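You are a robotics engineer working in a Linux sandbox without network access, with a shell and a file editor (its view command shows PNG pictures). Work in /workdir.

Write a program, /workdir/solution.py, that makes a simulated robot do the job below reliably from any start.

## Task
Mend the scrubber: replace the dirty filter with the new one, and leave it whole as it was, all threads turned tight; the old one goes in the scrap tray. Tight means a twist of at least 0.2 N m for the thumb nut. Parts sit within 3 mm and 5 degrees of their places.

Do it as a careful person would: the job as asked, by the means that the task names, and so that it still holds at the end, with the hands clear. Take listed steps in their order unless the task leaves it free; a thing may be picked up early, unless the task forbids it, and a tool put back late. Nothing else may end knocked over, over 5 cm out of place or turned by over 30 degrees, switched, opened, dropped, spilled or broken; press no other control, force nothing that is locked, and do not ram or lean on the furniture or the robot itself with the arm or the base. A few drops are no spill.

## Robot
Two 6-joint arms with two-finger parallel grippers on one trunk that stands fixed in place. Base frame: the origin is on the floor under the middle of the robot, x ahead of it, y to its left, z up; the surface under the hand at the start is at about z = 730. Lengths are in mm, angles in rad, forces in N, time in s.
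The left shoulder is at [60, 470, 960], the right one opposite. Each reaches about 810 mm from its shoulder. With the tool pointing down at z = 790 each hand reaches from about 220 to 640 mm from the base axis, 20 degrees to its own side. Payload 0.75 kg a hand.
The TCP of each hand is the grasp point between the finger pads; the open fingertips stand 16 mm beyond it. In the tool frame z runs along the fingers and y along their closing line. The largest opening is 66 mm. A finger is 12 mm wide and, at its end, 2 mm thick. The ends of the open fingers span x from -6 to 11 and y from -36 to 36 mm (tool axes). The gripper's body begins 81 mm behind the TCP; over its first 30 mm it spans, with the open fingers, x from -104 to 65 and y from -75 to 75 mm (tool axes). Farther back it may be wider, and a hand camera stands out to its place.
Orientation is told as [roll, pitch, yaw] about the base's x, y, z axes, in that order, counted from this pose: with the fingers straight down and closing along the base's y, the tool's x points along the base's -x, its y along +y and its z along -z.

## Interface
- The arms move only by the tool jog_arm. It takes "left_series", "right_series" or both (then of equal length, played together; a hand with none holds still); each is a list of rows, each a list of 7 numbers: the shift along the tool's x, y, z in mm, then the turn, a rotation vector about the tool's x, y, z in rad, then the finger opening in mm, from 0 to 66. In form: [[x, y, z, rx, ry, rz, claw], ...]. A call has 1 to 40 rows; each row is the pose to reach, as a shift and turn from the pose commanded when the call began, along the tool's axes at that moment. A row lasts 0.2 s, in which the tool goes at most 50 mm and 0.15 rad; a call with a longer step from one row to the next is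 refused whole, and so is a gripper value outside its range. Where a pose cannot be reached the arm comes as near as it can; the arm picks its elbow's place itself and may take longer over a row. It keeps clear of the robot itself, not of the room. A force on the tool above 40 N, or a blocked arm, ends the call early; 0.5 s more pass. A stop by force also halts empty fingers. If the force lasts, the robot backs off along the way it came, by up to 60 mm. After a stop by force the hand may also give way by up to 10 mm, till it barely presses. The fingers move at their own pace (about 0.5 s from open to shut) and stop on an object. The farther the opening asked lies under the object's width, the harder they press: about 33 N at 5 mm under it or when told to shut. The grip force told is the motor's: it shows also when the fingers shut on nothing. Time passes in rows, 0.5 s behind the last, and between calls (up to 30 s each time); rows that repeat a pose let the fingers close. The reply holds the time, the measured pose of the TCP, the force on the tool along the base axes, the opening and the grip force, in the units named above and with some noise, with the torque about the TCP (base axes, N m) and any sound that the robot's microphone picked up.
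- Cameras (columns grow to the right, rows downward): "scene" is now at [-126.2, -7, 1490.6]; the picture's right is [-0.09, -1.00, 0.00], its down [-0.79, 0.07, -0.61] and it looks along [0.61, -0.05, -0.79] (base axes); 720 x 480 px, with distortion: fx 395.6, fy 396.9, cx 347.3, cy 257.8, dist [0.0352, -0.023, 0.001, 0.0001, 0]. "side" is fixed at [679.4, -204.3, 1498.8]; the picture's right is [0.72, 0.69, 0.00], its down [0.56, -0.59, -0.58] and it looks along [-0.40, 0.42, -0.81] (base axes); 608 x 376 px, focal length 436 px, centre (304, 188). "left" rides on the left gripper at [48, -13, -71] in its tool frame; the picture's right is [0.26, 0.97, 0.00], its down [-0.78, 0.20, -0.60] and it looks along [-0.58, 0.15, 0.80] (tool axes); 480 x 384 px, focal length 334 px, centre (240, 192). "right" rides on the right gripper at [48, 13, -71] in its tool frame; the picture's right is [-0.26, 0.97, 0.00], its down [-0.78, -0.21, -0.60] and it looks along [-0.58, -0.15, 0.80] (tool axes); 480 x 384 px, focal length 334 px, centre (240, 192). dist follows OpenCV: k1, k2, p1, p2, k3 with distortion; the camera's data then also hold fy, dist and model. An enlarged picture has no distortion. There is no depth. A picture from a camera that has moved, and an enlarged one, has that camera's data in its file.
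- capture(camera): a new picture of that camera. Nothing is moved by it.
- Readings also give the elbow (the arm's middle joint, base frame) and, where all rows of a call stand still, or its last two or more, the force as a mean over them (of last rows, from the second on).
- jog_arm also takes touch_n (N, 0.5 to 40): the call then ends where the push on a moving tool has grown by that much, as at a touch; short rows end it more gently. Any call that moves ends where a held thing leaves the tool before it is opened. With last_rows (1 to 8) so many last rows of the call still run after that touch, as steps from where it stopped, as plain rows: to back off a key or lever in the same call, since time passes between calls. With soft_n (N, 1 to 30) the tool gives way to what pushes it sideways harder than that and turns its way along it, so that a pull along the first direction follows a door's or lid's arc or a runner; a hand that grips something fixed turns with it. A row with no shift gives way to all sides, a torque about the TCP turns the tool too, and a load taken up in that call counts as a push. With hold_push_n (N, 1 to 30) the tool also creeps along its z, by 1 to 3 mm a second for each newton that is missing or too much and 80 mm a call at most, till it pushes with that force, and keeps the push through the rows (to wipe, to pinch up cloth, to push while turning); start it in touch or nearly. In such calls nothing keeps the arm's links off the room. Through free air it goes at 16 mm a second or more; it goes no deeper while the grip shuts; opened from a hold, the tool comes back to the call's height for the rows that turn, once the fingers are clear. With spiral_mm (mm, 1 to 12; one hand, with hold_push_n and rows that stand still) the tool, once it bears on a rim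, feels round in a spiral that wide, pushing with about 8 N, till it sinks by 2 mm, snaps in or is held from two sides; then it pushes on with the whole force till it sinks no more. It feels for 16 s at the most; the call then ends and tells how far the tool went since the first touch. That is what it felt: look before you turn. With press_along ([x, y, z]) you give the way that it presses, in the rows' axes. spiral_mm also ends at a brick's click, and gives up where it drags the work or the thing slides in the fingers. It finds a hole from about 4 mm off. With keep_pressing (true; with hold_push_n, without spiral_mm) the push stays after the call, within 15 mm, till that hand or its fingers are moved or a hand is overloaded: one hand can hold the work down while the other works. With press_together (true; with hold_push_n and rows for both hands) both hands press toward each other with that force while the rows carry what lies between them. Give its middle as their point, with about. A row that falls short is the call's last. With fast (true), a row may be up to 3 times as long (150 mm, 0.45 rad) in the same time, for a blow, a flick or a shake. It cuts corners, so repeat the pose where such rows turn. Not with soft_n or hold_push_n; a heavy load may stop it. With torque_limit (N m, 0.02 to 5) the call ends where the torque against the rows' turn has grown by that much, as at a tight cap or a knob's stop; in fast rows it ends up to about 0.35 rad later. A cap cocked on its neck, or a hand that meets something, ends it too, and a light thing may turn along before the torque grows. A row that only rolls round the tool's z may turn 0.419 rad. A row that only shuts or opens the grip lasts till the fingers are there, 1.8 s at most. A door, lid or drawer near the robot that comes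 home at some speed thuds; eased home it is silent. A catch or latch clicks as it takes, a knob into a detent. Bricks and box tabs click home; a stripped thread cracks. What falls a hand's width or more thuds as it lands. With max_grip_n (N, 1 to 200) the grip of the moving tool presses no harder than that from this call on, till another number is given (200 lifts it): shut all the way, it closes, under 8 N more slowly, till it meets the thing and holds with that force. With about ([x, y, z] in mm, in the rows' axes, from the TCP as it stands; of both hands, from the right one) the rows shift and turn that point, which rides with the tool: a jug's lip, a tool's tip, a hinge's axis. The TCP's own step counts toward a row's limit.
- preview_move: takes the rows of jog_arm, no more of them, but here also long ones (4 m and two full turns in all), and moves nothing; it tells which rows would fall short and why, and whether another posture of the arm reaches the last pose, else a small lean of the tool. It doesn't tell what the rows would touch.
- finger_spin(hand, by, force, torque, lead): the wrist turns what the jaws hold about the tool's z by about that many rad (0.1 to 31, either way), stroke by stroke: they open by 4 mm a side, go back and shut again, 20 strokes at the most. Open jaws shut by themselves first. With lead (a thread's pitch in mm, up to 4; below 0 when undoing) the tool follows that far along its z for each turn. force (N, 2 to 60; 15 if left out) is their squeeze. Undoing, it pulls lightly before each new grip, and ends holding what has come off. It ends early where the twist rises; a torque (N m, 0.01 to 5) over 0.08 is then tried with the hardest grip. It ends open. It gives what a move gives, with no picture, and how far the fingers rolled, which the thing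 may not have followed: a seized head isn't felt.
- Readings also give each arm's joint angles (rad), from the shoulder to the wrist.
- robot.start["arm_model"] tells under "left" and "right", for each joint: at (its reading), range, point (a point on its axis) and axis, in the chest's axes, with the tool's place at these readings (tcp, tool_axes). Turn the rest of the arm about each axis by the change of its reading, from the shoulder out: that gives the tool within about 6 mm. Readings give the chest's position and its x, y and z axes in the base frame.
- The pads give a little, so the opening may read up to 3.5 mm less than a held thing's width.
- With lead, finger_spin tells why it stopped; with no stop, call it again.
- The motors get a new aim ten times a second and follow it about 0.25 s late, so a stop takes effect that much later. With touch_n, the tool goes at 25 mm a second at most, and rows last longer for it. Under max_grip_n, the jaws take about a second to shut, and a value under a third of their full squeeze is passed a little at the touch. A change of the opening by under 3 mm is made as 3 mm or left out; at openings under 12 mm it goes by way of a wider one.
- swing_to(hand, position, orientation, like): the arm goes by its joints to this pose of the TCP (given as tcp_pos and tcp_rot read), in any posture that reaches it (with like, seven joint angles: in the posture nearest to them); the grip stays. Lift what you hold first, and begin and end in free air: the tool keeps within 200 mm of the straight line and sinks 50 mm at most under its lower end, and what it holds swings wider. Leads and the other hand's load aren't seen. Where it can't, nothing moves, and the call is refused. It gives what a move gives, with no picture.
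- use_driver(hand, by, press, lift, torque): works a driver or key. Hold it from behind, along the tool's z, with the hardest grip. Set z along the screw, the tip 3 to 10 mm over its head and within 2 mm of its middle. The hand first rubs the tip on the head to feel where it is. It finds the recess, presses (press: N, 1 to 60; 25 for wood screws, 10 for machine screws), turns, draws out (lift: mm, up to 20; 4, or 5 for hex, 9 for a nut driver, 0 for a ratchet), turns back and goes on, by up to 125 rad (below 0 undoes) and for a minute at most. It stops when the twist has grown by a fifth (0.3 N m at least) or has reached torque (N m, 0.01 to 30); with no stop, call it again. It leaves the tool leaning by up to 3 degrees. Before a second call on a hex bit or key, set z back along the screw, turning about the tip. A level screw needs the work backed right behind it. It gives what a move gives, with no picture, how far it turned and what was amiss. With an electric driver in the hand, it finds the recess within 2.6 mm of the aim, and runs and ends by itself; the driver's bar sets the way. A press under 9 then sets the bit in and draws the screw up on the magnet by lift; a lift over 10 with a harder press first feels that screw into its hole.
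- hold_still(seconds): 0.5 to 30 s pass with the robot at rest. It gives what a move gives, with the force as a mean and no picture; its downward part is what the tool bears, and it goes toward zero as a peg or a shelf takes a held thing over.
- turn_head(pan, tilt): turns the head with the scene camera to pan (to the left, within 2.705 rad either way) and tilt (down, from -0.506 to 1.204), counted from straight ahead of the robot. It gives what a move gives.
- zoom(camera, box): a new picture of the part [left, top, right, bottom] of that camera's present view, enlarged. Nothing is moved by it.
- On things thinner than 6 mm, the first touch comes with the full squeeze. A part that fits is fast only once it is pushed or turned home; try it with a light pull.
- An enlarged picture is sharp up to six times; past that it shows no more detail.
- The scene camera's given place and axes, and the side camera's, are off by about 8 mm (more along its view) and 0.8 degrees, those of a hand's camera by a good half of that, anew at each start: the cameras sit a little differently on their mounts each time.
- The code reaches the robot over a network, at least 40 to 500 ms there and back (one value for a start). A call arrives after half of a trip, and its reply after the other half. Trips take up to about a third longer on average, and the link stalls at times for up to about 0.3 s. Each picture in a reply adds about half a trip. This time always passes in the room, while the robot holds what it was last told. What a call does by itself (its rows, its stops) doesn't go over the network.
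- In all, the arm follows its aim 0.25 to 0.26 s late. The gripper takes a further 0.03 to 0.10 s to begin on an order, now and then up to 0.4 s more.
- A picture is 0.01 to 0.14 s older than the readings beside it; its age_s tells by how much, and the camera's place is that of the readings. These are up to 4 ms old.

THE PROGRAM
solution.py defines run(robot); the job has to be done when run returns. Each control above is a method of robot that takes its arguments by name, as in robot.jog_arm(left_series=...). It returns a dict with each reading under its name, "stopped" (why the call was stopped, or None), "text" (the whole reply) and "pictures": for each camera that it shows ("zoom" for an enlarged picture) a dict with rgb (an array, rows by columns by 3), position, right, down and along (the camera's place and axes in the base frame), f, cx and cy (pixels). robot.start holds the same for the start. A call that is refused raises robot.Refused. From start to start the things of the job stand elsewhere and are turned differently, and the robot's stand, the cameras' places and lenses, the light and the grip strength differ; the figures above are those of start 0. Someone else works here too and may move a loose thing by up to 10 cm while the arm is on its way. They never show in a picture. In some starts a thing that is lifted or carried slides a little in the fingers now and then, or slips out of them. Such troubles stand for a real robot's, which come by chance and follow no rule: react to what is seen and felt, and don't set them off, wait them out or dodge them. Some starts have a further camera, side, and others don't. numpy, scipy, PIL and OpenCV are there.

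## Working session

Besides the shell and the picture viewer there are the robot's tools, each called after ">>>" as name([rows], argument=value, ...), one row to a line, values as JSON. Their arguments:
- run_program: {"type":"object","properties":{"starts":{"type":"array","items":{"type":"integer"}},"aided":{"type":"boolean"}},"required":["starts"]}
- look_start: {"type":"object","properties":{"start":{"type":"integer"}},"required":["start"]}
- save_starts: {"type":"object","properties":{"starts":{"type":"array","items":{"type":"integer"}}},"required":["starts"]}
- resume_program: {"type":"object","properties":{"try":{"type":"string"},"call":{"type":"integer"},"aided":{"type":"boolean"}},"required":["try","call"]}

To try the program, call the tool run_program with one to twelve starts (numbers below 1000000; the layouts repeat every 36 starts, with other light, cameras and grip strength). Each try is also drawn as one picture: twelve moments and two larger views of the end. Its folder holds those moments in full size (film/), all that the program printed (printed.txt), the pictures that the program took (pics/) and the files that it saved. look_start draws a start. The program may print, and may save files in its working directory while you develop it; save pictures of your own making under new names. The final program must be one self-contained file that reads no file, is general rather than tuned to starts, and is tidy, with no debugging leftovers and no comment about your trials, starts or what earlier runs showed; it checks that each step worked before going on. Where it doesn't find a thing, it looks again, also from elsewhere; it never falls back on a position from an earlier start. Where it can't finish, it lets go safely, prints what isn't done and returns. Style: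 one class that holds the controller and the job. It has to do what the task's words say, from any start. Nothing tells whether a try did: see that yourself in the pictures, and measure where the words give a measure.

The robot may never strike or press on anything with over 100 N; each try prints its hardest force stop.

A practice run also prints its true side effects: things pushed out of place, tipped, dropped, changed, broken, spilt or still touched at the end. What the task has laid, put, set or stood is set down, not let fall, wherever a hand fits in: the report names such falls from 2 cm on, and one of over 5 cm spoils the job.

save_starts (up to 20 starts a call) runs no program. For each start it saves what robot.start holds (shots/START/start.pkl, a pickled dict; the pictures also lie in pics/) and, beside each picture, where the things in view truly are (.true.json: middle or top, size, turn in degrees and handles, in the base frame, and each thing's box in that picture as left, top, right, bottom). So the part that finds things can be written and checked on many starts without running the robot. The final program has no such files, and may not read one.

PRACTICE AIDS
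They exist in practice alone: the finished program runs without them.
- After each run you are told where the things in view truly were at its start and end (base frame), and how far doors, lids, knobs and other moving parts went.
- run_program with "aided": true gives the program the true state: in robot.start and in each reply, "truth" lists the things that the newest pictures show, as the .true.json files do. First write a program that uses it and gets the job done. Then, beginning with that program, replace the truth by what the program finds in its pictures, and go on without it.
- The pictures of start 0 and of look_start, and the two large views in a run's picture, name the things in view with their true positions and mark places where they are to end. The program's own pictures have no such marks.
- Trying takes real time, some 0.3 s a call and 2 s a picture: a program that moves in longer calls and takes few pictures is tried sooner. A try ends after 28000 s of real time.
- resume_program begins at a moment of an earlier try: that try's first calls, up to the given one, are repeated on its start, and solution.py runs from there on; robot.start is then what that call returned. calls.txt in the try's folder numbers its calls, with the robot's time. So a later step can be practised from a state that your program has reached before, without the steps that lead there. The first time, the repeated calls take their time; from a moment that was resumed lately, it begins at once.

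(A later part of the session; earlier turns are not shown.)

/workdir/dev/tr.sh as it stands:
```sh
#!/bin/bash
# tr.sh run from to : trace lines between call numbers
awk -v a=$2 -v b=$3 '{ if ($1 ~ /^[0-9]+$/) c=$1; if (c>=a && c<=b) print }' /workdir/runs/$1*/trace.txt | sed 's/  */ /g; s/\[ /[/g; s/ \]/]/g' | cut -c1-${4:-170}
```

>>> run_program(starts=[157,166,167,168,169,170,171,172,173,174,175,176], aided=true)

```text
start 157: the program ran to its end; ended at 1400 s after 900 calls; force stops 0; side effects: none; picture: runs/033_start157/film.png
truly, at the start (base frame, mm): filter middle [372.0, -93.0, 748.0], turned 30.0 degrees; carbon cartridge middle [430.0, 85.0, 796.0], turned -90.0 degrees; scrubber fan middle [430.0, 85.0, 815.0], turned -90.0 degrees; thumb nut middle [430.0, 121.0, 829.0], turned -90.0 degrees; thumb nut middle [430.0, 49.0, 829.0], turned -90.0 degrees; dirty filter middle [430.0, 85.0, 776.0], turned -90.0 degrees; scrap top [450.0, 250.0, 743.0], turned -90.0 degrees; pump spray bottle middle [340.0, 367.0, 785.0], turned -90.0 degrees; scrap tray middle [450.0, 250.0, 751.0], turned -90.0 degrees; bed adhesive stick middle [340.0, 433.0, 773.0], turned -90.0 degrees; adhesive cap middle [272.0, 365.0, 742.0], turned -90.0 degrees; air scrubber base middle [430.0, 85.0, 785.0], turned -90.0 degrees; yellow cloth middle [479.0, 465.0, 756.0], its own corners [[490.0, 469.0, 735.0], [581.0, 411.0, 772.0], [542.0, 428.0, 764.0], [406.0, 507.0, 731.0]], 22% lying open; spray cap middle [272.0, 425.0, 743.0], turned -90.0 degrees; rag tray middle [510.0, 437.0, 747.0], turned -90.0 degrees; air scrubber project board middle [495.0, 85.0, 737.0], turned -90.0 degrees
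truly, at the end (base frame, mm): filter middle [430.0, 84.0, 776.0], turned -90.0 degrees; carbon cartridge middle [430.0, 86.0, 796.0], turned -91.0 degrees; scrubber fan middle [430.0, 85.0, 815.0], turned -91.0 degrees; thumb nut middle [430.0, 121.0, 829.0], turned 111.0 degrees; thumb nut middle [430.0, 49.0, 829.0], turned 67.0 degrees; dirty filter middle [453.0, 247.0, 752.0], turned -1.0 degrees; scrap top [450.0, 250.0, 743.0], turned -90.0 degrees; pump spray bottle middle [340.0, 367.0, 785.0], turned -90.0 degrees; bed adhesive stick middle [340.0, 433.0, 773.0], turned -90.0 degrees; adhesive cap middle [272.0, 365.0, 742.0], turned -90.0 degrees; spray cap middle [272.0, 425.0, 743.0], turned -90.0 degrees; cleaning caddy middle [375.0, -271.0, 747.0], turned -90.0 degrees; fan lead plug middle [238.0, -489.0, 735.0], turned 180.0 degrees; switch lead plug middle [326.0, -497.0, 735.0], turned 180.0 degrees; motor lead plug middle [282.0, -513.0, 735.0], turned 180.0 degrees; scrap tray middle [450.0, 250.0, 751.0], turned -90.0 degrees
900 The scrubber has its new filter, both nuts are tight and the dirty filter lies in the scrap tray.
900 t 1400.2 cpu 78

start 166: the program ran to its end; ended at 1451 s after 845 calls; force stops 0; side effects: none; picture: runs/033_start166/film.png
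truly, at the start (base frame, mm): filter middle [330.0, -149.0, 748.0], turned -87.0 degrees; carbon cartridge middle [430.0, 35.0, 796.0], turned -90.0 degrees; scrubber fan middle [430.0, 35.0, 815.0], turned -90.0 degrees; thumb nut middle [430.0, 71.0, 829.0], turned -90.0 degrees; thumb nut middle [430.0, -1.0, 829.0], turned -90.0 degrees; dirty filter middle [430.0, 35.0, 776.0], turned -90.0 degrees; scrap top [450.0, 200.0, 743.0], turned -90.0 degrees; pump spray bottle middle [340.0, 317.0, 785.0], turned -90.0 degrees; air scrubber base middle [430.0, 35.0, 785.0], turned -90.0 degrees; scrap tray middle [450.0, 200.0, 751.0], turned -90.0 degrees; adhesive cap middle [272.0, 315.0, 742.0], turned -90.0 degrees; bed adhesive stick middle [340.0, 383.0, 773.0], turned -90.0 degrees; air scrubber project board middle [495.0, 35.0, 737.0], turned -90.0 degrees; cleaning caddy middle [375.0, -321.0, 747.0], turned -90.0 degrees; round dusting brush middle [552.0, -265.0, 773.0], turned -90.0 degrees; spray cap middle [272.0, 375.0, 743.0], turned -90.0 degrees
truly, at the end (base frame, mm): filter middle [430.0, 35.0, 776.0], turned 89.0 degrees; carbon cartridge middle [430.0, 34.0, 796.0], turned -91.0 degrees; scrubber fan middle [430.0, 34.0, 815.0], turned -91.0 degrees; thumb nut middle [430.0, 71.0, 829.0], turned 115.0 degrees; thumb nut middle [430.0, -1.0, 829.0], turned 64.0 degrees; dirty filter middle [452.0, 201.0, 752.0], turned 0.0 degrees; scrap top [450.0, 200.0, 743.0], turned -90.0 degrees; pump spray bottle middle [340.0, 317.0, 785.0], turned -90.0 degrees; bed adhesive stick middle [340.0, 383.0, 773.0], turned -90.0 degrees; spray cap middle [272.0, 375.0, 743.0], turned -90.0 degrees; adhesive cap middle [272.0, 315.0, 742.0], turned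 -90.0 degrees; cleaning caddy middle [375.0, -321.0, 747.0], turned -90.0 degrees; yellow cloth middle [479.0, 415.0, 756.0], its own corners [[490.0, 419.0, 735.0], [581.0, 361.0, 772.0], [542.0, 378.0, 764.0], [406.0, 457.0, 731.0]], 22% lying open; fan lead plug middle [238.0, -539.0, 735.0], turned 180.0 degrees; switch lead plug middle [326.0, -547.0, 735.0], turned 180.0 degrees; scrap tray middle [450.0, 200.0, 751.0], turned -90.0 degrees
376 Trying again: the new filter is no longer where it was.
439 Trying again: the cartridge slipped out of the hand.
845 The scrubber has its new filter, both nuts are tight and the dirty filter lies in the scrap tray.
845 t 1450.4 cpu 54

start 167: the program ran to its end; ended at 1290 s after 774 calls; force stops 0; side effects: none; picture: runs/033_start167/film.png
truly, at the start (base frame, mm): filter middle [348.0, -37.0, 748.0], turned -50.0 degrees; carbon cartridge middle [380.0, 85.0, 796.0], turned -90.0 degrees; scrubber fan middle [380.0, 85.0, 815.0], turned -90.0 degrees; thumb nut middle [380.0, 121.0, 829.0], turned -90.0 degrees; thumb nut middle [380.0, 49.0, 829.0], turned -90.0 degrees; dirty filter middle [380.0, 85.0, 776.0], turned -90.0 degrees; scrap top [400.0, 250.0, 743.0], turned -90.0 degrees; air scrubber base middle [380.0, 85.0, 785.0], turned -90.0 degrees; scrap tray middle [400.0, 250.0, 751.0], turned -90.0 degrees; pump spray bottle middle [290.0, 367.0, 785.0], turned -90.0 degrees; air scrubber project board middle [445.0, 85.0, 737.0], turned -90.0 degrees; bed adhesive stick middle [290.0, 433.0, 773.0], turned -90.0 degrees; round dusting brush middle [502.0, -215.0, 773.0], turned -90.0 degrees; yellow cloth middle [428.0, 465.0, 756.0], its own corners [[440.0, 469.0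, 735.0], [531.0, 411.0, 772.0], [492.0, 428.0, 764.0], [355.0, 507.0, 731.0]], 22% lying open; rag tray middle [460.0, 437.0, 747.0], turned -90.0 degrees; scrubber leaflet middle [624.0, 85.0, 872.0], turned -90.0 degrees
truly, at the end (base frame, mm): filter middle [379.0, 85.0, 776.0], turned -91.0 degrees; carbon cartridge middle [379.0, 85.0, 796.0], turned -91.0 degrees; scrubber fan middle [379.0, 85.0, 815.0], turned -90.0 degrees; thumb nut middle [380.0, 121.0, 829.0], turned 68.0 degrees; thumb nut middle [379.0, 49.0, 829.0], turned 68.0 degrees; dirty filter middle [398.0, 252.0, 752.0], turned 0.0 degrees; scrap top [400.0, 250.0, 743.0], turned -90.0 degrees; pump spray bottle middle [290.0, 367.0, 785.0], turned -90.0 degrees; bed adhesive stick middle [290.0, 433.0, 773.0], turned -90.0 degrees; adhesive cap middle [222.0, 365.0, 742.0], turned -90.0 degrees; spray cap middle [222.0, 425.0, 743.0], turned -90.0 degrees; cleaning caddy middle [325.0, -271.0, 747.0], turned -90.0 degrees; scrap tray middle [400.0, 250.0, 751.0], turned -90.0 degrees; yellow cloth middle [428.0, 465.0, 756.0], its own corners [[440.0, 469.0, 735.0], [531.0, 411.0, 772.0], [492.0, 428.0, 764.0], [355.0, 507.0, 731.0]], 22% lying open; motor lead plug middle [388.0, -457.0, 735.0], turned -90.0 degrees; switch lead plug middle [276.0, -497.0, 735.0], turned -180.0 degrees
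774 The scrubber has its new filter, both nuts are tight and the dirty filter lies in the scrap tray.
774 t 1290.3 cpu 69

start 168: the program ran to its end; ended at 1159 s after 826 calls; force stops 0; side effects: none; picture: runs/033_start168/film.png
truly, at the start (base frame, mm): filter middle [358.0, -60.0, 748.0], turned 27.0 degrees; carbon cartridge middle [430.0, 85.0, 796.0], turned -90.0 degrees; scrubber fan middle [430.0, 85.0, 815.0], turned -90.0 degrees; thumb nut middle [430.0, 121.0, 829.0], turned -90.0 degrees; thumb nut middle [430.0, 49.0, 829.0], turned -90.0 degrees; dirty filter middle [430.0, 85.0, 776.0], turned -90.0 degrees; scrap top [450.0, 250.0, 743.0], turned -90.0 degrees; pump spray bottle middle [340.0, 367.0, 785.0], turned -90.0 degrees; scrap tray middle [450.0, 250.0, 751.0], turned -90.0 degrees; bed adhesive stick middle [340.0, 433.0, 773.0], turned -90.0 degrees; adhesive cap middle [272.0, 365.0, 742.0], turned -90.0 degrees; air scrubber base middle [430.0, 85.0, 785.0], turned -90.0 degrees; spray cap middle [272.0, 425.0, 743.0], turned -90.0 degrees; yellow cloth middle [478.0, 465.0, 756.0], its own corners [[490.0, 469.0, 735.0], [581.0, 411.0, 772.0], [542.0, 428.0, 764.0], [405.0, 507.0, 731.0]], 22% lying open; air scrubber project board middle [495.0, 85.0, 737.0], turned -90.0 degrees; rag tray middle [510.0, 437.0, 747.0], turned -90.0 degrees
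truly, at the end (base frame, mm): filter middle [431.0, 85.0, 776.0], turned -90.0 degrees; carbon cartridge middle [430.0, 84.0, 796.0], turned -90.0 degrees; scrubber fan middle [430.0, 84.0, 815.0], turned -90.0 degrees; thumb nut middle [431.0, 121.0, 829.0], turned 114.0 degrees; thumb nut middle [430.0, 49.0, 829.0], turned 66.0 degrees; dirty filter middle [451.0, 248.0, 752.0], turned -2.0 degrees; scrap top [450.0, 250.0, 743.0], turned -90.0 degrees; pump spray bottle middle [340.0, 367.0, 785.0], turned -90.0 degrees; bed adhesive stick middle [340.0, 433.0, 773.0], turned -90.0 degrees; adhesive cap middle [272.0, 365.0, 742.0], turned -90.0 degrees; spray cap middle [272.0, 425.0, 743.0], turned -90.0 degrees; cleaning caddy middle [375.0, -271.0, 747.0], turned -90.0 degrees; switch lead plug middle [326.0, -497.0, 735.0], turned -180.0 degrees; fan lead plug middle [238.0, -489.0, 735.0], turned -180.0 degrees; motor lead plug middle [282.0, -513.0, 735.0], turned -180.0 degrees; scrap tray middle [450.0, 250.0, 751.0], turned -90.0 degrees
289 Trying again: the fan slipped out of the hand.
826 The scrubber has its new filter, both nuts are tight and the dirty filter lies in the scrap tray.
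826 t 1159.3 cpu 46

start 169: the program ran to its end; ended at 382 s after 211 calls; force stops 0; side effects: none; picture: runs/033_start169/film.png
truly, at the start (base frame, mm): filter middle [386.0, -133.0, 748.0], turned -14.0 degrees; carbon cartridge middle [430.0, 35.0, 796.0], turned -90.0 degrees; scrubber fan middle [430.0, 35.0, 815.0], turned -90.0 degrees; thumb nut middle [430.0, 71.0, 829.0], turned -90.0 degrees; thumb nut middle [430.0, -1.0, 829.0], turned -90.0 degrees; dirty filter middle [430.0, 35.0, 776.0], turned -90.0 degrees; scrap top [450.0, 200.0, 743.0], turned -90.0 degrees; pump spray bottle middle [340.0, 317.0, 785.0], turned -90.0 degrees; scrap tray middle [450.0, 200.0, 751.0], turned -90.0 degrees; air scrubber base middle [430.0, 35.0, 785.0], turned -90.0 degrees; adhesive cap middle [272.0, 315.0, 742.0], turned -90.0 degrees; cleaning caddy middle [375.0, -321.0, 747.0], turned -90.0 degrees; bed adhesive stick middle [340.0, 383.0, 773.0], turned -90.0 degrees; air scrubber project board middle [495.0, 35.0, 737.0], turned -90.0 degrees; round dusting brush middle [552.0, -265.0, 773.0], turned -90.0 degrees; spray cap middle [272.0, 375.0, 743.0], turned -90.0 degrees
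truly, at the end (base frame, mm): filter middle [386.0, -133.0, 748.0], turned -14.0 degrees; carbon cartridge middle [430.0, 35.0, 796.0], turned -90.0 degrees; scrubber fan middle [430.0, 35.0, 815.0], turned -90.0 degrees; thumb nut middle [428.0, 65.0, 835.0], turned 129.0 degrees; thumb nut middle [430.0, -1.0, 829.0], turned -90.0 degrees; dirty filter middle [430.0, 35.0, 776.0], turned -90.0 degrees; scrap top [450.0, 200.0, 743.0], turned -90.0 degrees; pump spray bottle middle [340.0, 317.0, 785.0], turned -90.0 degrees; bed adhesive stick middle [340.0, 383.0, 773.0], turned -90.0 degrees; spray cap middle [272.0, 375.0, 743.0], turned -90.0 degrees; adhesive cap middle [272.0, 315.0, 742.0], turned -90.0 degrees; cleaning caddy middle [375.0, -321.0, 747.0], turned -90.0 degrees; yellow cloth middle [479.0, 415.0, 756.0], its own corners [[490.0, 419.0, 735.0], [581.0, 361.0, 772.0], [542.0, 378.0, 764.0], [405.0, 457.0, 731.0]], 22% lying open; switch lead plug middle [326.0, -547.0, 735.0], turned -180.0 degrees; fan lead plug middle [238.0, -539.0, 735.0], turned -180.0 degrees; scrap tray middle [450.0, 200.0, 751.0], turned -90.0 degrees
141 Trying again: the left nut slipped out of the hand.
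210 Traceback (most recent call last):
  File "solution.py", line 1571, in run
    self.attempt(step)
    ~~~~~~~~~~~~^^^^^^
  File "solution.py", line 1549, in attempt
    return step()
  File "solution.py", line 1662, in wrapped_step
    return step()
  File "solution.py", line 1522, in <lambda>
    ('take off the left nut', lambda: self.set_aside(self.take(left))),
                                                     ~~~~~~~~~^^^^^^
  File "solution.py", line 1482, in take
    self.search(thing)
    ~~~~~~~~~~~^^^^^^^
  File "solution.py", line 1007, in search
    raise RuntimeError(f'the {thing.name} was not found')
RuntimeError: the left nut was not found

211 Stopped because the left nut was not found. Not done: take off the left nut; take off the right nut; take off the fan; take off the cartridge; lay the dirty filter in the scrap tray; fit the new filter; fit the cartridge; fit the fan; tighten the left nut; tighten the right nut; check the work.
211 t 382.2 cpu 31

start 170: the program ran to its end; ended at 1338 s after 889 calls; force stops 0; side effects: none; picture: runs/033_start170/film.png
truly, at the start (base frame, mm): filter middle [462.0, -134.0, 748.0], turned -111.0 degrees; carbon cartridge middle [430.0, 35.0, 796.0], turned -90.0 degrees; scrubber fan middle [430.0, 35.0, 815.0], turned -90.0 degrees; thumb nut middle [430.0, 71.0, 829.0], turned -90.0 degrees; thumb nut middle [430.0, -1.0, 829.0], turned -90.0 degrees; dirty filter middle [430.0, 35.0, 776.0], turned -90.0 degrees; scrap top [450.0, 200.0, 743.0], turned -90.0 degrees; round dusting brush middle [552.0, -265.0, 773.0], turned -90.0 degrees; cleaning caddy middle [375.0, -321.0, 747.0], turned -90.0 degrees; air scrubber base middle [430.0, 35.0, 785.0], turned -90.0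 degrees; pump spray bottle middle [340.0, 317.0, 785.0], turned -90.0 degrees; air scrubber project board middle [495.0, 35.0, 737.0], turned -90.0 degrees; bed adhesive stick middle [340.0, 383.0, 773.0], turned -90.0 degrees; scrap tray middle [450.0, 200.0, 751.0], turned -90.0 degrees; adhesive cap middle [272.0, 315.0, 742.0], turned -90.0 degrees; scrubber leaflet middle [674.0, 35.0, 872.0], turned -90.0 degrees
truly, at the end (base frame, mm): filter middle [429.0, 34.0, 776.0], turned 89.0 degrees; carbon cartridge middle [429.0, 34.0, 796.0], turned -91.0 degrees; scrubber fan middle [429.0, 34.0, 815.0], turned -91.0 degrees; thumb nut middle [430.0, 71.0, 829.0], turned 111.0 degrees; thumb nut middle [429.0, -1.0, 829.0], turned 62.0 degrees; dirty filter middle [451.0, 197.0, 752.0], turned -2.0 degrees; scrap top [450.0, 200.0, 743.0], turned -90.0 degrees; pump spray bottle middle [340.0, 317.0, 785.0], turned -90.0 degrees; bed adhesive stick middle [340.0, 383.0, 773.0], turned -90.0 degrees; spray cap middle [272.0, 375.0, 743.0], turned -90.0 degrees; adhesive cap middle [272.0, 315.0, 742.0], turned -90.0 degrees; cleaning caddy middle [375.0, -321.0, 747.0], turned -90.0 degrees; yellow cloth middle [479.0, 415.0, 756.0], its own corners [[490.0, 419.0, 735.0], [581.0, 361.0, 772.0], [542.0, 378.0, 764.0], [405.0, 457.0, 731.0]], 22% lying open; fan lead plug middle [238.0, -539.0, 735.0], turned -180.0 degrees; switch lead plug middle [326.0, -547.0, 735.0], turned -180.0 degrees; scrap tray middle [450.0, 200.0, 751.0], turned -90.0 degrees
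889 The scrubber has its new filter, both nuts are tight and the dirty filter lies in the scrap tray.
889 t 1337.7 cpu 75

start 171: the program ran to its end; ended at 2107 s after 1396 calls; force stops 0; side effects: none; picture: runs/033_start171/film.png
truly, at the start (base frame, mm): filter middle [361.0, -173.0, 748.0], turned -10.0 degrees; carbon cartridge middle [430.0, 35.0, 796.0], turned -90.0 degrees; scrubber fan middle [430.0, 35.0, 815.0], turned -90.0 degrees; thumb nut middle [430.0, 71.0, 829.0], turned -90.0 degrees; thumb nut middle [430.0, -1.0, 829.0], turned -90.0 degrees; dirty filter middle [430.0, 35.0, 776.0], turned -90.0 degrees; scrap top [434.0, 164.0, 743.0], turned 93.0 degrees; air scrubber base middle [430.0, 35.0, 785.0], turned -90.0 degrees; scrap tray middle [434.0, 164.0, 751.0], turned 93.0 degrees; cleaning caddy middle [375.0, -321.0, 747.0], turned -90.0 degrees; pump spray bottle middle [340.0, 317.0, 785.0], turned -90.0 degrees; round dusting brush middle [552.0, -265.0, 773.0], turned -90.0 degrees; adhesive cap middle [272.0, 315.0, 742.0], turned -90.0 degrees; air scrubber project board middle [495.0, 35.0, 737.0], turned -90.0 degrees; bed adhesive stick middle [340.0, 383.0, 773.0], turned -90.0 degrees; spray cap middle [272.0, 375.0, 743.0], turned -90.0 degrees
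truly, at the end (base frame, mm): filter middle [450.0, 13.0, 781.0], turned -134.0 degrees; carbon cartridge middle [450.0, 15.0, 801.0], turned -134.0 degrees; scrubber fan middle [450.0, 16.0, 820.0], turned -134.0 degrees; thumb nut middle [476.0, 43.0, 832.0], turned 71.0 degrees; thumb nut middle [425.0, -8.0, 836.0], turned 16.0 degrees; dirty filter middle [433.0, 165.0, 752.0], turned 3.0 degrees; scrap top [434.0, 164.0, 743.0], turned 93.0 degrees; pump spray bottle middle [340.0, 317.0, 785.0], turned -90.0 degrees; bed adhesive stick middle [340.0, 383.0, 773.0], turned -90.0 degrees; cleaning caddy middle [375.0, -321.0, 747.0], turned -90.0 degrees; spray cap middle [272.0, 375.0, 743.0], turned -90.0 degrees; adhesive cap middle [272.0, 315.0, 742.0], turned -90.0 degrees; fan lead plug middle [238.0, -539.0, 735.0], turned 180.0 degrees; switch lead plug middle [326.0, -547.0, 735.0], turned 180.0 degrees; motor lead plug middle [282.0, -563.0, 735.0], turned 180.0 degrees; motor lead plug middle [438.0, -507.0, 735.0], turned -90.0 degrees
744 Trying again: the right nut has slid in the fingers.
839 Trying again: the right nut did not find its stud.
911 Trying again: the right nut did not find its stud.
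983 Trying again: the right nut did not find its stud.
1064 Trying again: the right nut did not find its stud.
1127 Trying again: the right nut did not find its stud.
1180 Trying again: the right nut is not seen on its stud.
1393 Trying again: the scrubber has shifted.
1393 Traceback (most recent call last):
  File "solution.py", line 1571, in run
    self.attempt(step)
    ~~~~~~~~~~~~^^^^^^
  File "solution.py", line 1552, in attempt
    raise RuntimeError('it went wrong too often')
RuntimeError: it went wrong too often

1395 While letting go: cap.
1396 While letting go: cap.
1396 Stopped because it went wrong too often. Not done: tighten the right nut; check the work.
1396 t 2107.0 cpu 119

start 172: the program ran to its end; ended at 1250 s after 903 calls; force stops 0; side effects: none; picture: runs/033_start172/film.png
truly, at the start (base frame, mm): filter middle [506.0, -44.0, 748.0], turned 81.0 degrees; carbon cartridge middle [480.0, 85.0, 796.0], turned -90.0 degrees; scrubber fan middle [480.0, 85.0, 815.0], turned -90.0 degrees; thumb nut middle [480.0, 121.0, 829.0], turned -90.0 degrees; thumb nut middle [480.0, 49.0, 829.0], turned -90.0 degrees; dirty filter middle [480.0, 85.0, 776.0], turned -90.0 degrees; scrap top [500.0, 250.0, 743.0], turned -90.0 degrees; air scrubber base middle [480.0, 85.0, 785.0], turned -90.0 degrees; pump spray bottle middle [390.0, 367.0, 785.0], turned -90.0 degrees; cleaning caddy middle [425.0, -271.0, 747.0], turned -90.0 degrees; adhesive cap middle [322.0, 365.0, 742.0], turned -90.0 degrees; bed adhesive stick middle [390.0, 433.0, 773.0], turned -90.0 degrees; scrap tray middle [500.0, 250.0, 751.0], turned -90.0 degrees; round dusting brush middle [602.0, -215.0, 773.0], turned -90.0 degrees; air scrubber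 project board middle [545.0, 85.0, 737.0], turned -90.0 degrees; spray cap middle [322.0, 425.0, 743.0], turned -90.0 degrees
truly, at the end (base frame, mm): filter middle [481.0, 85.0, 776.0], turned 90.0 degrees; carbon cartridge middle [480.0, 84.0, 796.0], turned -91.0 degrees; scrubber fan middle [480.0, 84.0, 815.0], turned -90.0 degrees; thumb nut middle [481.0, 121.0, 829.0], turned 116.0 degrees; thumb nut middle [480.0, 49.0, 829.0], turned 107.0 degrees; dirty filter middle [510.0, 249.0, 752.0], turned -2.0 degrees; scrap top [500.0, 250.0, 743.0], turned -90.0 degrees; pump spray bottle middle [390.0, 367.0, 785.0], turned -90.0 degrees; adhesive cap middle [322.0, 365.0, 742.0], turned -90.0 degrees; bed adhesive stick middle [390.0, 433.0, 773.0], turned -90.0 degrees; spray cap middle [322.0, 425.0, 743.0], turned -90.0 degrees; fan lead plug middle [288.0, -489.0, 735.0], turned 180.0 degrees; motor lead plug middle [332.0, -513.0, 735.0], turned 180.0 degrees; switch lead plug middle [376.0, -497.0, 735.0], turned 180.0 degrees; cleaning caddy middle [425.0, -271.0, 747.0], turned -90.0 degrees; scrap tray middle [500.0, 250.0, 751.0], turned -90.0 degrees
903 The scrubber has its new filter, both nuts are tight and the dirty filter lies in the scrap tray.
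903 t 1249.6 cpu 81

start 173: the program ran to its end; ended at 1206 s after 863 calls; force stops 0; side effects: none; picture: runs/033_start173/film.png
truly, at the start (base frame, mm): filter middle [409.0, -79.0, 748.0], turned -21.0 degrees; carbon cartridge middle [430.0, 35.0, 796.0], turned -90.0 degrees; scrubber fan middle [430.0, 35.0, 815.0], turned -90.0 degrees; thumb nut middle [430.0, 71.0, 829.0], turned -90.0 degrees; thumb nut middle [430.0, -1.0, 829.0], turned -90.0 degrees; dirty filter middle [430.0, 35.0, 776.0], turned -90.0 degrees; scrap top [450.0, 200.0, 743.0], turned -90.0 degrees; air scrubber base middle [430.0, 35.0, 785.0], turned -90.0 degrees; pump spray bottle middle [340.0, 317.0, 785.0], turned -90.0 degrees; adhesive cap middle [272.0, 315.0, 742.0], turned -90.0 degrees; air scrubber project board middle [495.0, 35.0, 737.0], turned -90.0 degrees; scrap tray middle [450.0, 200.0, 751.0], turned -90.0 degrees; cleaning caddy middle [375.0, -321.0, 747.0], turned -90.0 degrees; bed adhesive stick middle [340.0, 383.0, 773.0], turned -90.0 degrees; spray cap middle [272.0, 375.0, 743.0], turned -90.0 degrees; round dusting brush middle [552.0, -265.0, 773.0], turned -90.0 degrees
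truly, at the end (base frame, mm): filter middle [431.0, 34.0, 776.0], turned -91.0 degrees; carbon cartridge middle [430.0, 34.0, 796.0], turned -91.0 degrees; scrubber fan middle [431.0, 34.0, 815.0], turned -91.0 degrees; thumb nut middle [431.0, 71.0, 829.0], turned 114.0 degrees; thumb nut middle [430.0, -1.0, 829.0], turned 60.0 degrees; dirty filter middle [451.0, 198.0, 752.0], turned -1.0 degrees; scrap top [450.0, 200.0, 743.0], turned -90.0 degrees; pump spray bottle middle [340.0, 317.0, 785.0], turned -90.0 degrees; bed adhesive stick middle [340.0, 383.0, 773.0], turned -90.0 degrees; spray cap middle [272.0, 375.0, 743.0], turned -90.0 degrees; adhesive cap middle [272.0, 315.0, 742.0], turned -90.0 degrees; cleaning caddy middle [375.0, -321.0, 747.0], turned -90.0 degrees; yellow cloth middle [479.0, 415.0, 756.0], its own corners [[490.0, 419.0, 735.0], [581.0, 361.0, 772.0], [542.0, 378.0, 764.0], [406.0, 457.0, 731.0]], 22% lying open; switch lead plug middle [326.0, -547.0, 735.0], turned 180.0 degrees; fan lead plug middle [238.0, -539.0, 735.0], turned 180.0 degrees; rag tray middle [510.0, 387.0, 747.0], turned -90.0 degrees
863 The scrubber has its new filter, both nuts are tight and the dirty filter lies in the scrap tray.
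863 t 1205.7 cpu 44

start 174: the program ran to its end; ended at 1349 s after 817 calls; force stops 0; side effects: none; picture: runs/033_start174/film.png
truly, at the start (base frame, mm): filter middle [380.0, -12.0, 748.0], turned -79.0 degrees; carbon cartridge middle [480.0, 135.0, 796.0], turned -90.0 degrees; scrubber fan middle [480.0, 135.0, 815.0], turned -90.0 degrees; thumb nut middle [480.0, 171.0, 829.0], turned -90.0 degrees; thumb nut middle [480.0, 99.0, 829.0], turned -90.0 degrees; dirty filter middle [480.0, 135.0, 776.0], turned -90.0 degrees; scrap top [500.0, 300.0, 743.0], turned -90.0 degrees; pump spray bottle middle [390.0, 417.0, 785.0], turned -90.0 degrees; bed adhesive stick middle [390.0, 483.0, 773.0], turned -90.0 degrees; scrap tray middle [500.0, 300.0, 751.0], turned -90.0 degrees; adhesive cap middle [322.0, 415.0, 742.0], turned -90.0 degrees; spray cap middle [322.0, 475.0, 743.0], turned -90.0 degrees; yellow cloth middle [529.0, 515.0, 756.0], its own corners [[540.0, 519.0, 735.0], [631.0, 461.0, 772.0], [592.0, 478.0, 764.0], [456.0, 557.0, 731.0]], 22% lying open; rag tray middle [560.0, 487.0, 747.0], turned -90.0 degrees; cleaning caddy middle [425.0, -221.0, 747.0], turned -90.0 degrees; air scrubber base middle [480.0, 135.0, 785.0], turned -90.0 degrees
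truly, at the end (base frame, mm): filter middle [481.0, 134.0, 776.0], turned -91.0 degrees; carbon cartridge middle [481.0, 135.0, 796.0], turned -91.0 degrees; scrubber fan middle [481.0, 135.0, 815.0], turned -91.0 degrees; thumb nut middle [481.0, 170.0, 829.0], turned 118.0 degrees; thumb nut middle [480.0, 98.0, 829.0], turned 70.0 degrees; dirty filter middle [499.0, 297.0, 752.0], turned -1.0 degrees; scrap top [501.0, 300.0, 743.0], turned -90.0 degrees; pump spray bottle middle [390.0, 417.0, 785.0], turned -90.0 degrees; adhesive cap middle [322.0, 415.0, 742.0], turned -90.0 degrees; fan lead plug middle [288.0, -439.0, 735.0], turned 180.0 degrees; bed adhesive stick middle [390.0, 483.0, 773.0], turned -90.0 degrees; spray cap middle [322.0, 475.0, 743.0], turned -90.0 degrees; motor lead plug middle [332.0, -463.0, 735.0], turned 180.0 degrees; switch lead plug middle [376.0, -447.0, 735.0], turned 180.0 degrees; scrap tray middle [501.0, 300.0, 751.0], turned -90.0 degrees; cleaning caddy middle [425.0, -221.0, 747.0], turned -90.0 degrees
817 The scrubber has its new filter, both nuts are tight and the dirty filter lies in the scrap tray.
817 t 1348.7 cpu 44

start 175: the program ran to its end; ended at 1309 s after 939 calls; force stops 0; side effects: none; picture: runs/033_start175/film.png
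truly, at the start (base frame, mm): filter middle [428.0, -104.0, 748.0], turned -41.0 degrees; carbon cartridge middle [380.0, 85.0, 796.0], turned -90.0 degrees; scrubber fan middle [380.0, 85.0, 815.0], turned -90.0 degrees; thumb nut middle [380.0, 121.0, 829.0], turned -90.0 degrees; thumb nut middle [380.0, 49.0, 829.0], turned -90.0 degrees; dirty filter middle [380.0, 85.0, 776.0], turned -90.0 degrees; scrap top [400.0, 250.0, 743.0], turned -90.0 degrees; air scrubber base middle [380.0, 85.0, 785.0], turned -90.0 degrees; scrap tray middle [400.0, 250.0, 751.0], turned -90.0 degrees; air scrubber project board middle [445.0, 85.0, 737.0], turned -90.0 degrees; pump spray bottle middle [290.0, 367.0, 785.0], turned -90.0 degrees; round dusting brush middle [502.0, -215.0, 773.0], turned -90.0 degrees; yellow cloth middle [429.0, 465.0, 756.0], its own corners [[440.0, 469.0, 735.0], [531.0, 411.0, 772.0], [492.0, 428.0, 764.0], [356.0, 507.0, 731.0]], 22% lying open; rag tray middle [460.0, 437.0, 747.0], turned -90.0 degrees; bed adhesive stick middle [290.0, 433.0, 773.0], turned -90.0 degrees; cleaning caddy middle [325.0, -271.0, 747.0], turned -90.0 degrees
truly, at the end (base frame, mm): filter middle [380.0, 85.0, 776.0], turned -91.0 degrees; carbon cartridge middle [380.0, 85.0, 796.0], turned -91.0 degrees; scrubber fan middle [381.0, 84.0, 815.0], turned -90.0 degrees; thumb nut middle [381.0, 120.0, 829.0], turned 66.0 degrees; thumb nut middle [380.0, 48.0, 829.0], turned 63.0 degrees; dirty filter middle [401.0, 248.0, 752.0], turned -1.0 degrees; scrap top [400.0, 249.0, 743.0], turned -90.0 degrees; pump spray bottle middle [290.0, 367.0, 785.0], turned -90.0 degrees; bed adhesive stick middle [290.0, 433.0, 773.0], turned -90.0 degrees; adhesive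 cap middle [222.0, 365.0, 742.0], turned -90.0 degrees; spray cap middle [222.0, 425.0, 743.0], turned -90.0 degrees; cleaning caddy middle [325.0, -271.0, 747.0], turned -90.0 degrees; yellow cloth middle [429.0, 465.0, 756.0], its own corners [[440.0, 469.0, 735.0], [531.0, 411.0, 772.0], [492.0, 428.0, 764.0], [356.0, 507.0, 731.0]], 22% lying open; scrap tray middle [400.0, 249.0, 751.0], turned -90.0 degrees; motor lead plug middle [388.0, -457.0, 735.0], turned -90.0 degrees; switch lead plug middle [276.0, -497.0, 735.0], turned 180.0 degrees
751 Trying again: the right nut slipped out of the hand.
939 The scrubber has its new filter, both nuts are tight and the dirty filter lies in the scrap tray.
939 t 1308.7 cpu 73

start 176: the program ran to its end; ended at 1167 s after 856 calls; force stops 0; side effects: none; picture: runs/033_start176/film.png
truly, at the start (base frame, mm): filter middle [337.0, -10.0, 748.0], turned -110.0 degrees; carbon cartridge middle [430.0, 35.0, 796.0], turned -90.0 degrees; scrubber fan middle [430.0, 35.0, 815.0], turned -90.0 degrees; thumb nut middle [430.0, 71.0, 829.0], turned -90.0 degrees; thumb nut middle [430.0, -1.0, 829.0], turned -90.0 degrees; dirty filter middle [430.0, 35.0, 776.0], turned -90.0 degrees; scrap top [450.0, 200.0, 743.0], turned -90.0 degrees; air scrubber base middle [430.0, 35.0, 785.0], turned -90.0 degrees; air scrubber project board middle [495.0, 35.0, 737.0], turned -90.0 degrees; pump spray bottle middle [340.0, 317.0, 785.0], turned -90.0 degrees; cleaning caddy middle [375.0, -321.0, 747.0], turned -90.0 degrees; round dusting brush middle [552.0, -265.0, 773.0], turned -90.0 degrees; scrap tray middle [450.0, 200.0, 751.0], turned -90.0 degrees; adhesive cap middle [272.0, 315.0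, 742.0], turned -90.0 degrees; bed adhesive stick middle [340.0, 383.0, 773.0], turned -90.0 degrees; scrubber leaflet middle [674.0, 35.0, 872.0], turned -90.0 degrees
truly, at the end (base frame, mm): filter middle [430.0, 35.0, 776.0], turned -90.0 degrees; carbon cartridge middle [430.0, 34.0, 796.0], turned -90.0 degrees; scrubber fan middle [430.0, 34.0, 815.0], turned -90.0 degrees; thumb nut middle [430.0, 71.0, 829.0], turned 69.0 degrees; thumb nut middle [430.0, -1.0, 829.0], turned 105.0 degrees; dirty filter middle [448.0, 198.0, 752.0], turned 0.0 degrees; scrap top [450.0, 200.0, 743.0], turned -90.0 degrees; pump spray bottle middle [340.0, 317.0, 785.0], turned -90.0 degrees; bed adhesive stick middle [340.0, 383.0, 773.0], turned -90.0 degrees; spray cap middle [272.0, 375.0, 743.0], turned -90.0 degrees; adhesive cap middle [272.0, 315.0, 742.0], turned -90.0 degrees; cleaning caddy middle [375.0, -321.0, 747.0], turned -90.0 degrees; yellow cloth middle [479.0, 415.0, 756.0], its own corners [[490.0, 419.0, 735.0], [581.0, 361.0, 772.0], [542.0, 378.0, 764.0], [406.0, 457.0, 731.0]], 22% lying open; switch lead plug middle [326.0, -547.0, 735.0], turned 180.0 degrees; fan lead plug middle [238.0, -539.0, 735.0], turned 180.0 degrees; rag tray middle [510.0, 387.0, 747.0], turned -90.0 degrees
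647 Trying again: the right nut has slid in the fingers.
856 The scrubber has its new filter, both nuts are tight and the dirty filter lies in the scrap tray.
856 t 1166.8 cpu 46
```

```bash
cd /workdir/dev; ./tr.sh 033_start169 115 175 220
```

```text
115 t181 lift 2 3.0
117 t184 sight left True #28 0.67 [-0.5 0.1 -0. 0. -0. -0.3] s1 [424.4 36.4 738.4] -90.1 [7 4 -2 -32 33 -30] 
117 t184 rise 4.82 exp 5.38 #29 0.56 [0. -0. -0.6 0. -0. 0.]
120 t189 settle 2 True [-0.1 0.7 0.4 -0.2 -0.2 0.1]
122 t191 roll J7 -2.752 gap 24.5 33.1 F [-2.3, 2.0, -0.7] M 0.04 [424. 72.2 848.8]
124 t194 TRUE nut 430,71,835,147,0
124 t194 roll J7 -1.061 gap 24.5 32.9 F [-0.8, 1.7, 10.4] M -0.03 [424.2 71.5 848.7]
127 t197 lift 1 -0.1
129 t199 sight left True #30 0.67 [0.4 0. 0.1 0. 0. -0.2] s1 [424.5 36.1 738.4] -90.2 [7 4 -2 -31 33 -30] 
129 t199 rise 5.93 exp 5.65 #31 0.58 [0.3 0.3 0.3 0.1 0.1 -0.]
131 t202 settle 1 True [0.3 -0.7 -1.1 -0.6 -0.5 0.1]
133 t204 roll J7 -2.749 gap 24.8 33.5 F [1.2, -2.0, 1.0] M 0.01 [422.7 72.9 849.8]
135 t208 TRUE nut 430,71,835,101,1
135 t208 roll J7 2.733 gap 24.8 33.6 F [-4.4, 5.6, 7.7] M -0.01 [424.1 73.5 850.]
136 t209 roll J7 2.740 gap 24.8 32.9 F [-4.6, 5.4, 6.1] M -0.05 [424. 73.5 850.1]
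137 t210 TRUE nut 431,70,841,102,0
138 t212 TRUE nut 431,68,845,102,0
138 t212 lift 2 0.7
139 t212 hold left nut True #32 0.60 [0.3 0.4 -1.2 -0.1 -1.8 0.] [-1.5 0.2 -1.1 -0.5 -1. 0.]
140 t212 spots scrap tray 0.33 [445.1 200.4 736.6] y0 t0.0
140 t212 spots new filter 0.63 [380.8 -131.6 738.8] y-14 t0.0; 0.06 [581.3 150.5 739.] y-90 t0.0; 0.05 [582.2 219.9 739.] y-86 t0.0; 0.04 [503.2 -217.6 738.3] y-0 t0.0
140 t212 place left nut [289.6 66.5 738.4] y-0 t0.0
141 t216 STOP row 5 (left hand): the held thing left the tool
141 t216 TRUE nut 428,65,835,129,59
>>> Trying again: the left nut slipped out of the hand.
143 t221 sight left True #40 0.76 [-0. 0.4 0.1 0. -0.1 -0.] s0 [424.6 36.1 738.4] -90.1 [7 5 -2 -31 34 -29] 
143 t221 ===== 1 take off the left nut
145 t223 spots left nut 0.10 [421.1 67.7 822.4] y90 t0.0; 0.06 [432.4 10.1 822.3] y90 t0.0
147 t225 look left left nut False #46 0.44 [24.8 10.7 -3.3 -0.7 12.8 -0.] [424.7 72.1 828.4] y-90 t0.0
149 t228 look left left nut True #50 0.46 [-21. -6.3 -7.5 3.1 -17.8 0.] [421.8 65.9 831.8] y-90 t180.0
151 t233 look left left nut False #54 0.50 [-30.2 -10.1 -10.7 -8.7 -0.6 -0.] [421.8 65.9 831.8] y-90 t180.0
153 t238 look left left nut False #58 0.51 [32.5 -19.6 -24. -1.5 0.1 0.] [432.4 10.1 822.3] y90 t0.0
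156 t243 spots left nut 
156 t243 spots left nut 
158 t248 spots left nut 
160 t252 spots left nut 
162 t258 spots left nut 
164 t262 spots left nut 
166 t266 spots left nut 
168 t270 spots left nut 
170 t274 spots left nut 0.06 [549.5 96.8 738.8] y90 t0.0
172 t279 look left left nut False #75 0.15 [-0.1 -1.7 0. -0.3 0.2 -0.] [549.5 96.8 738.8] y90 t0.0
174 t286 spots left nut 
```

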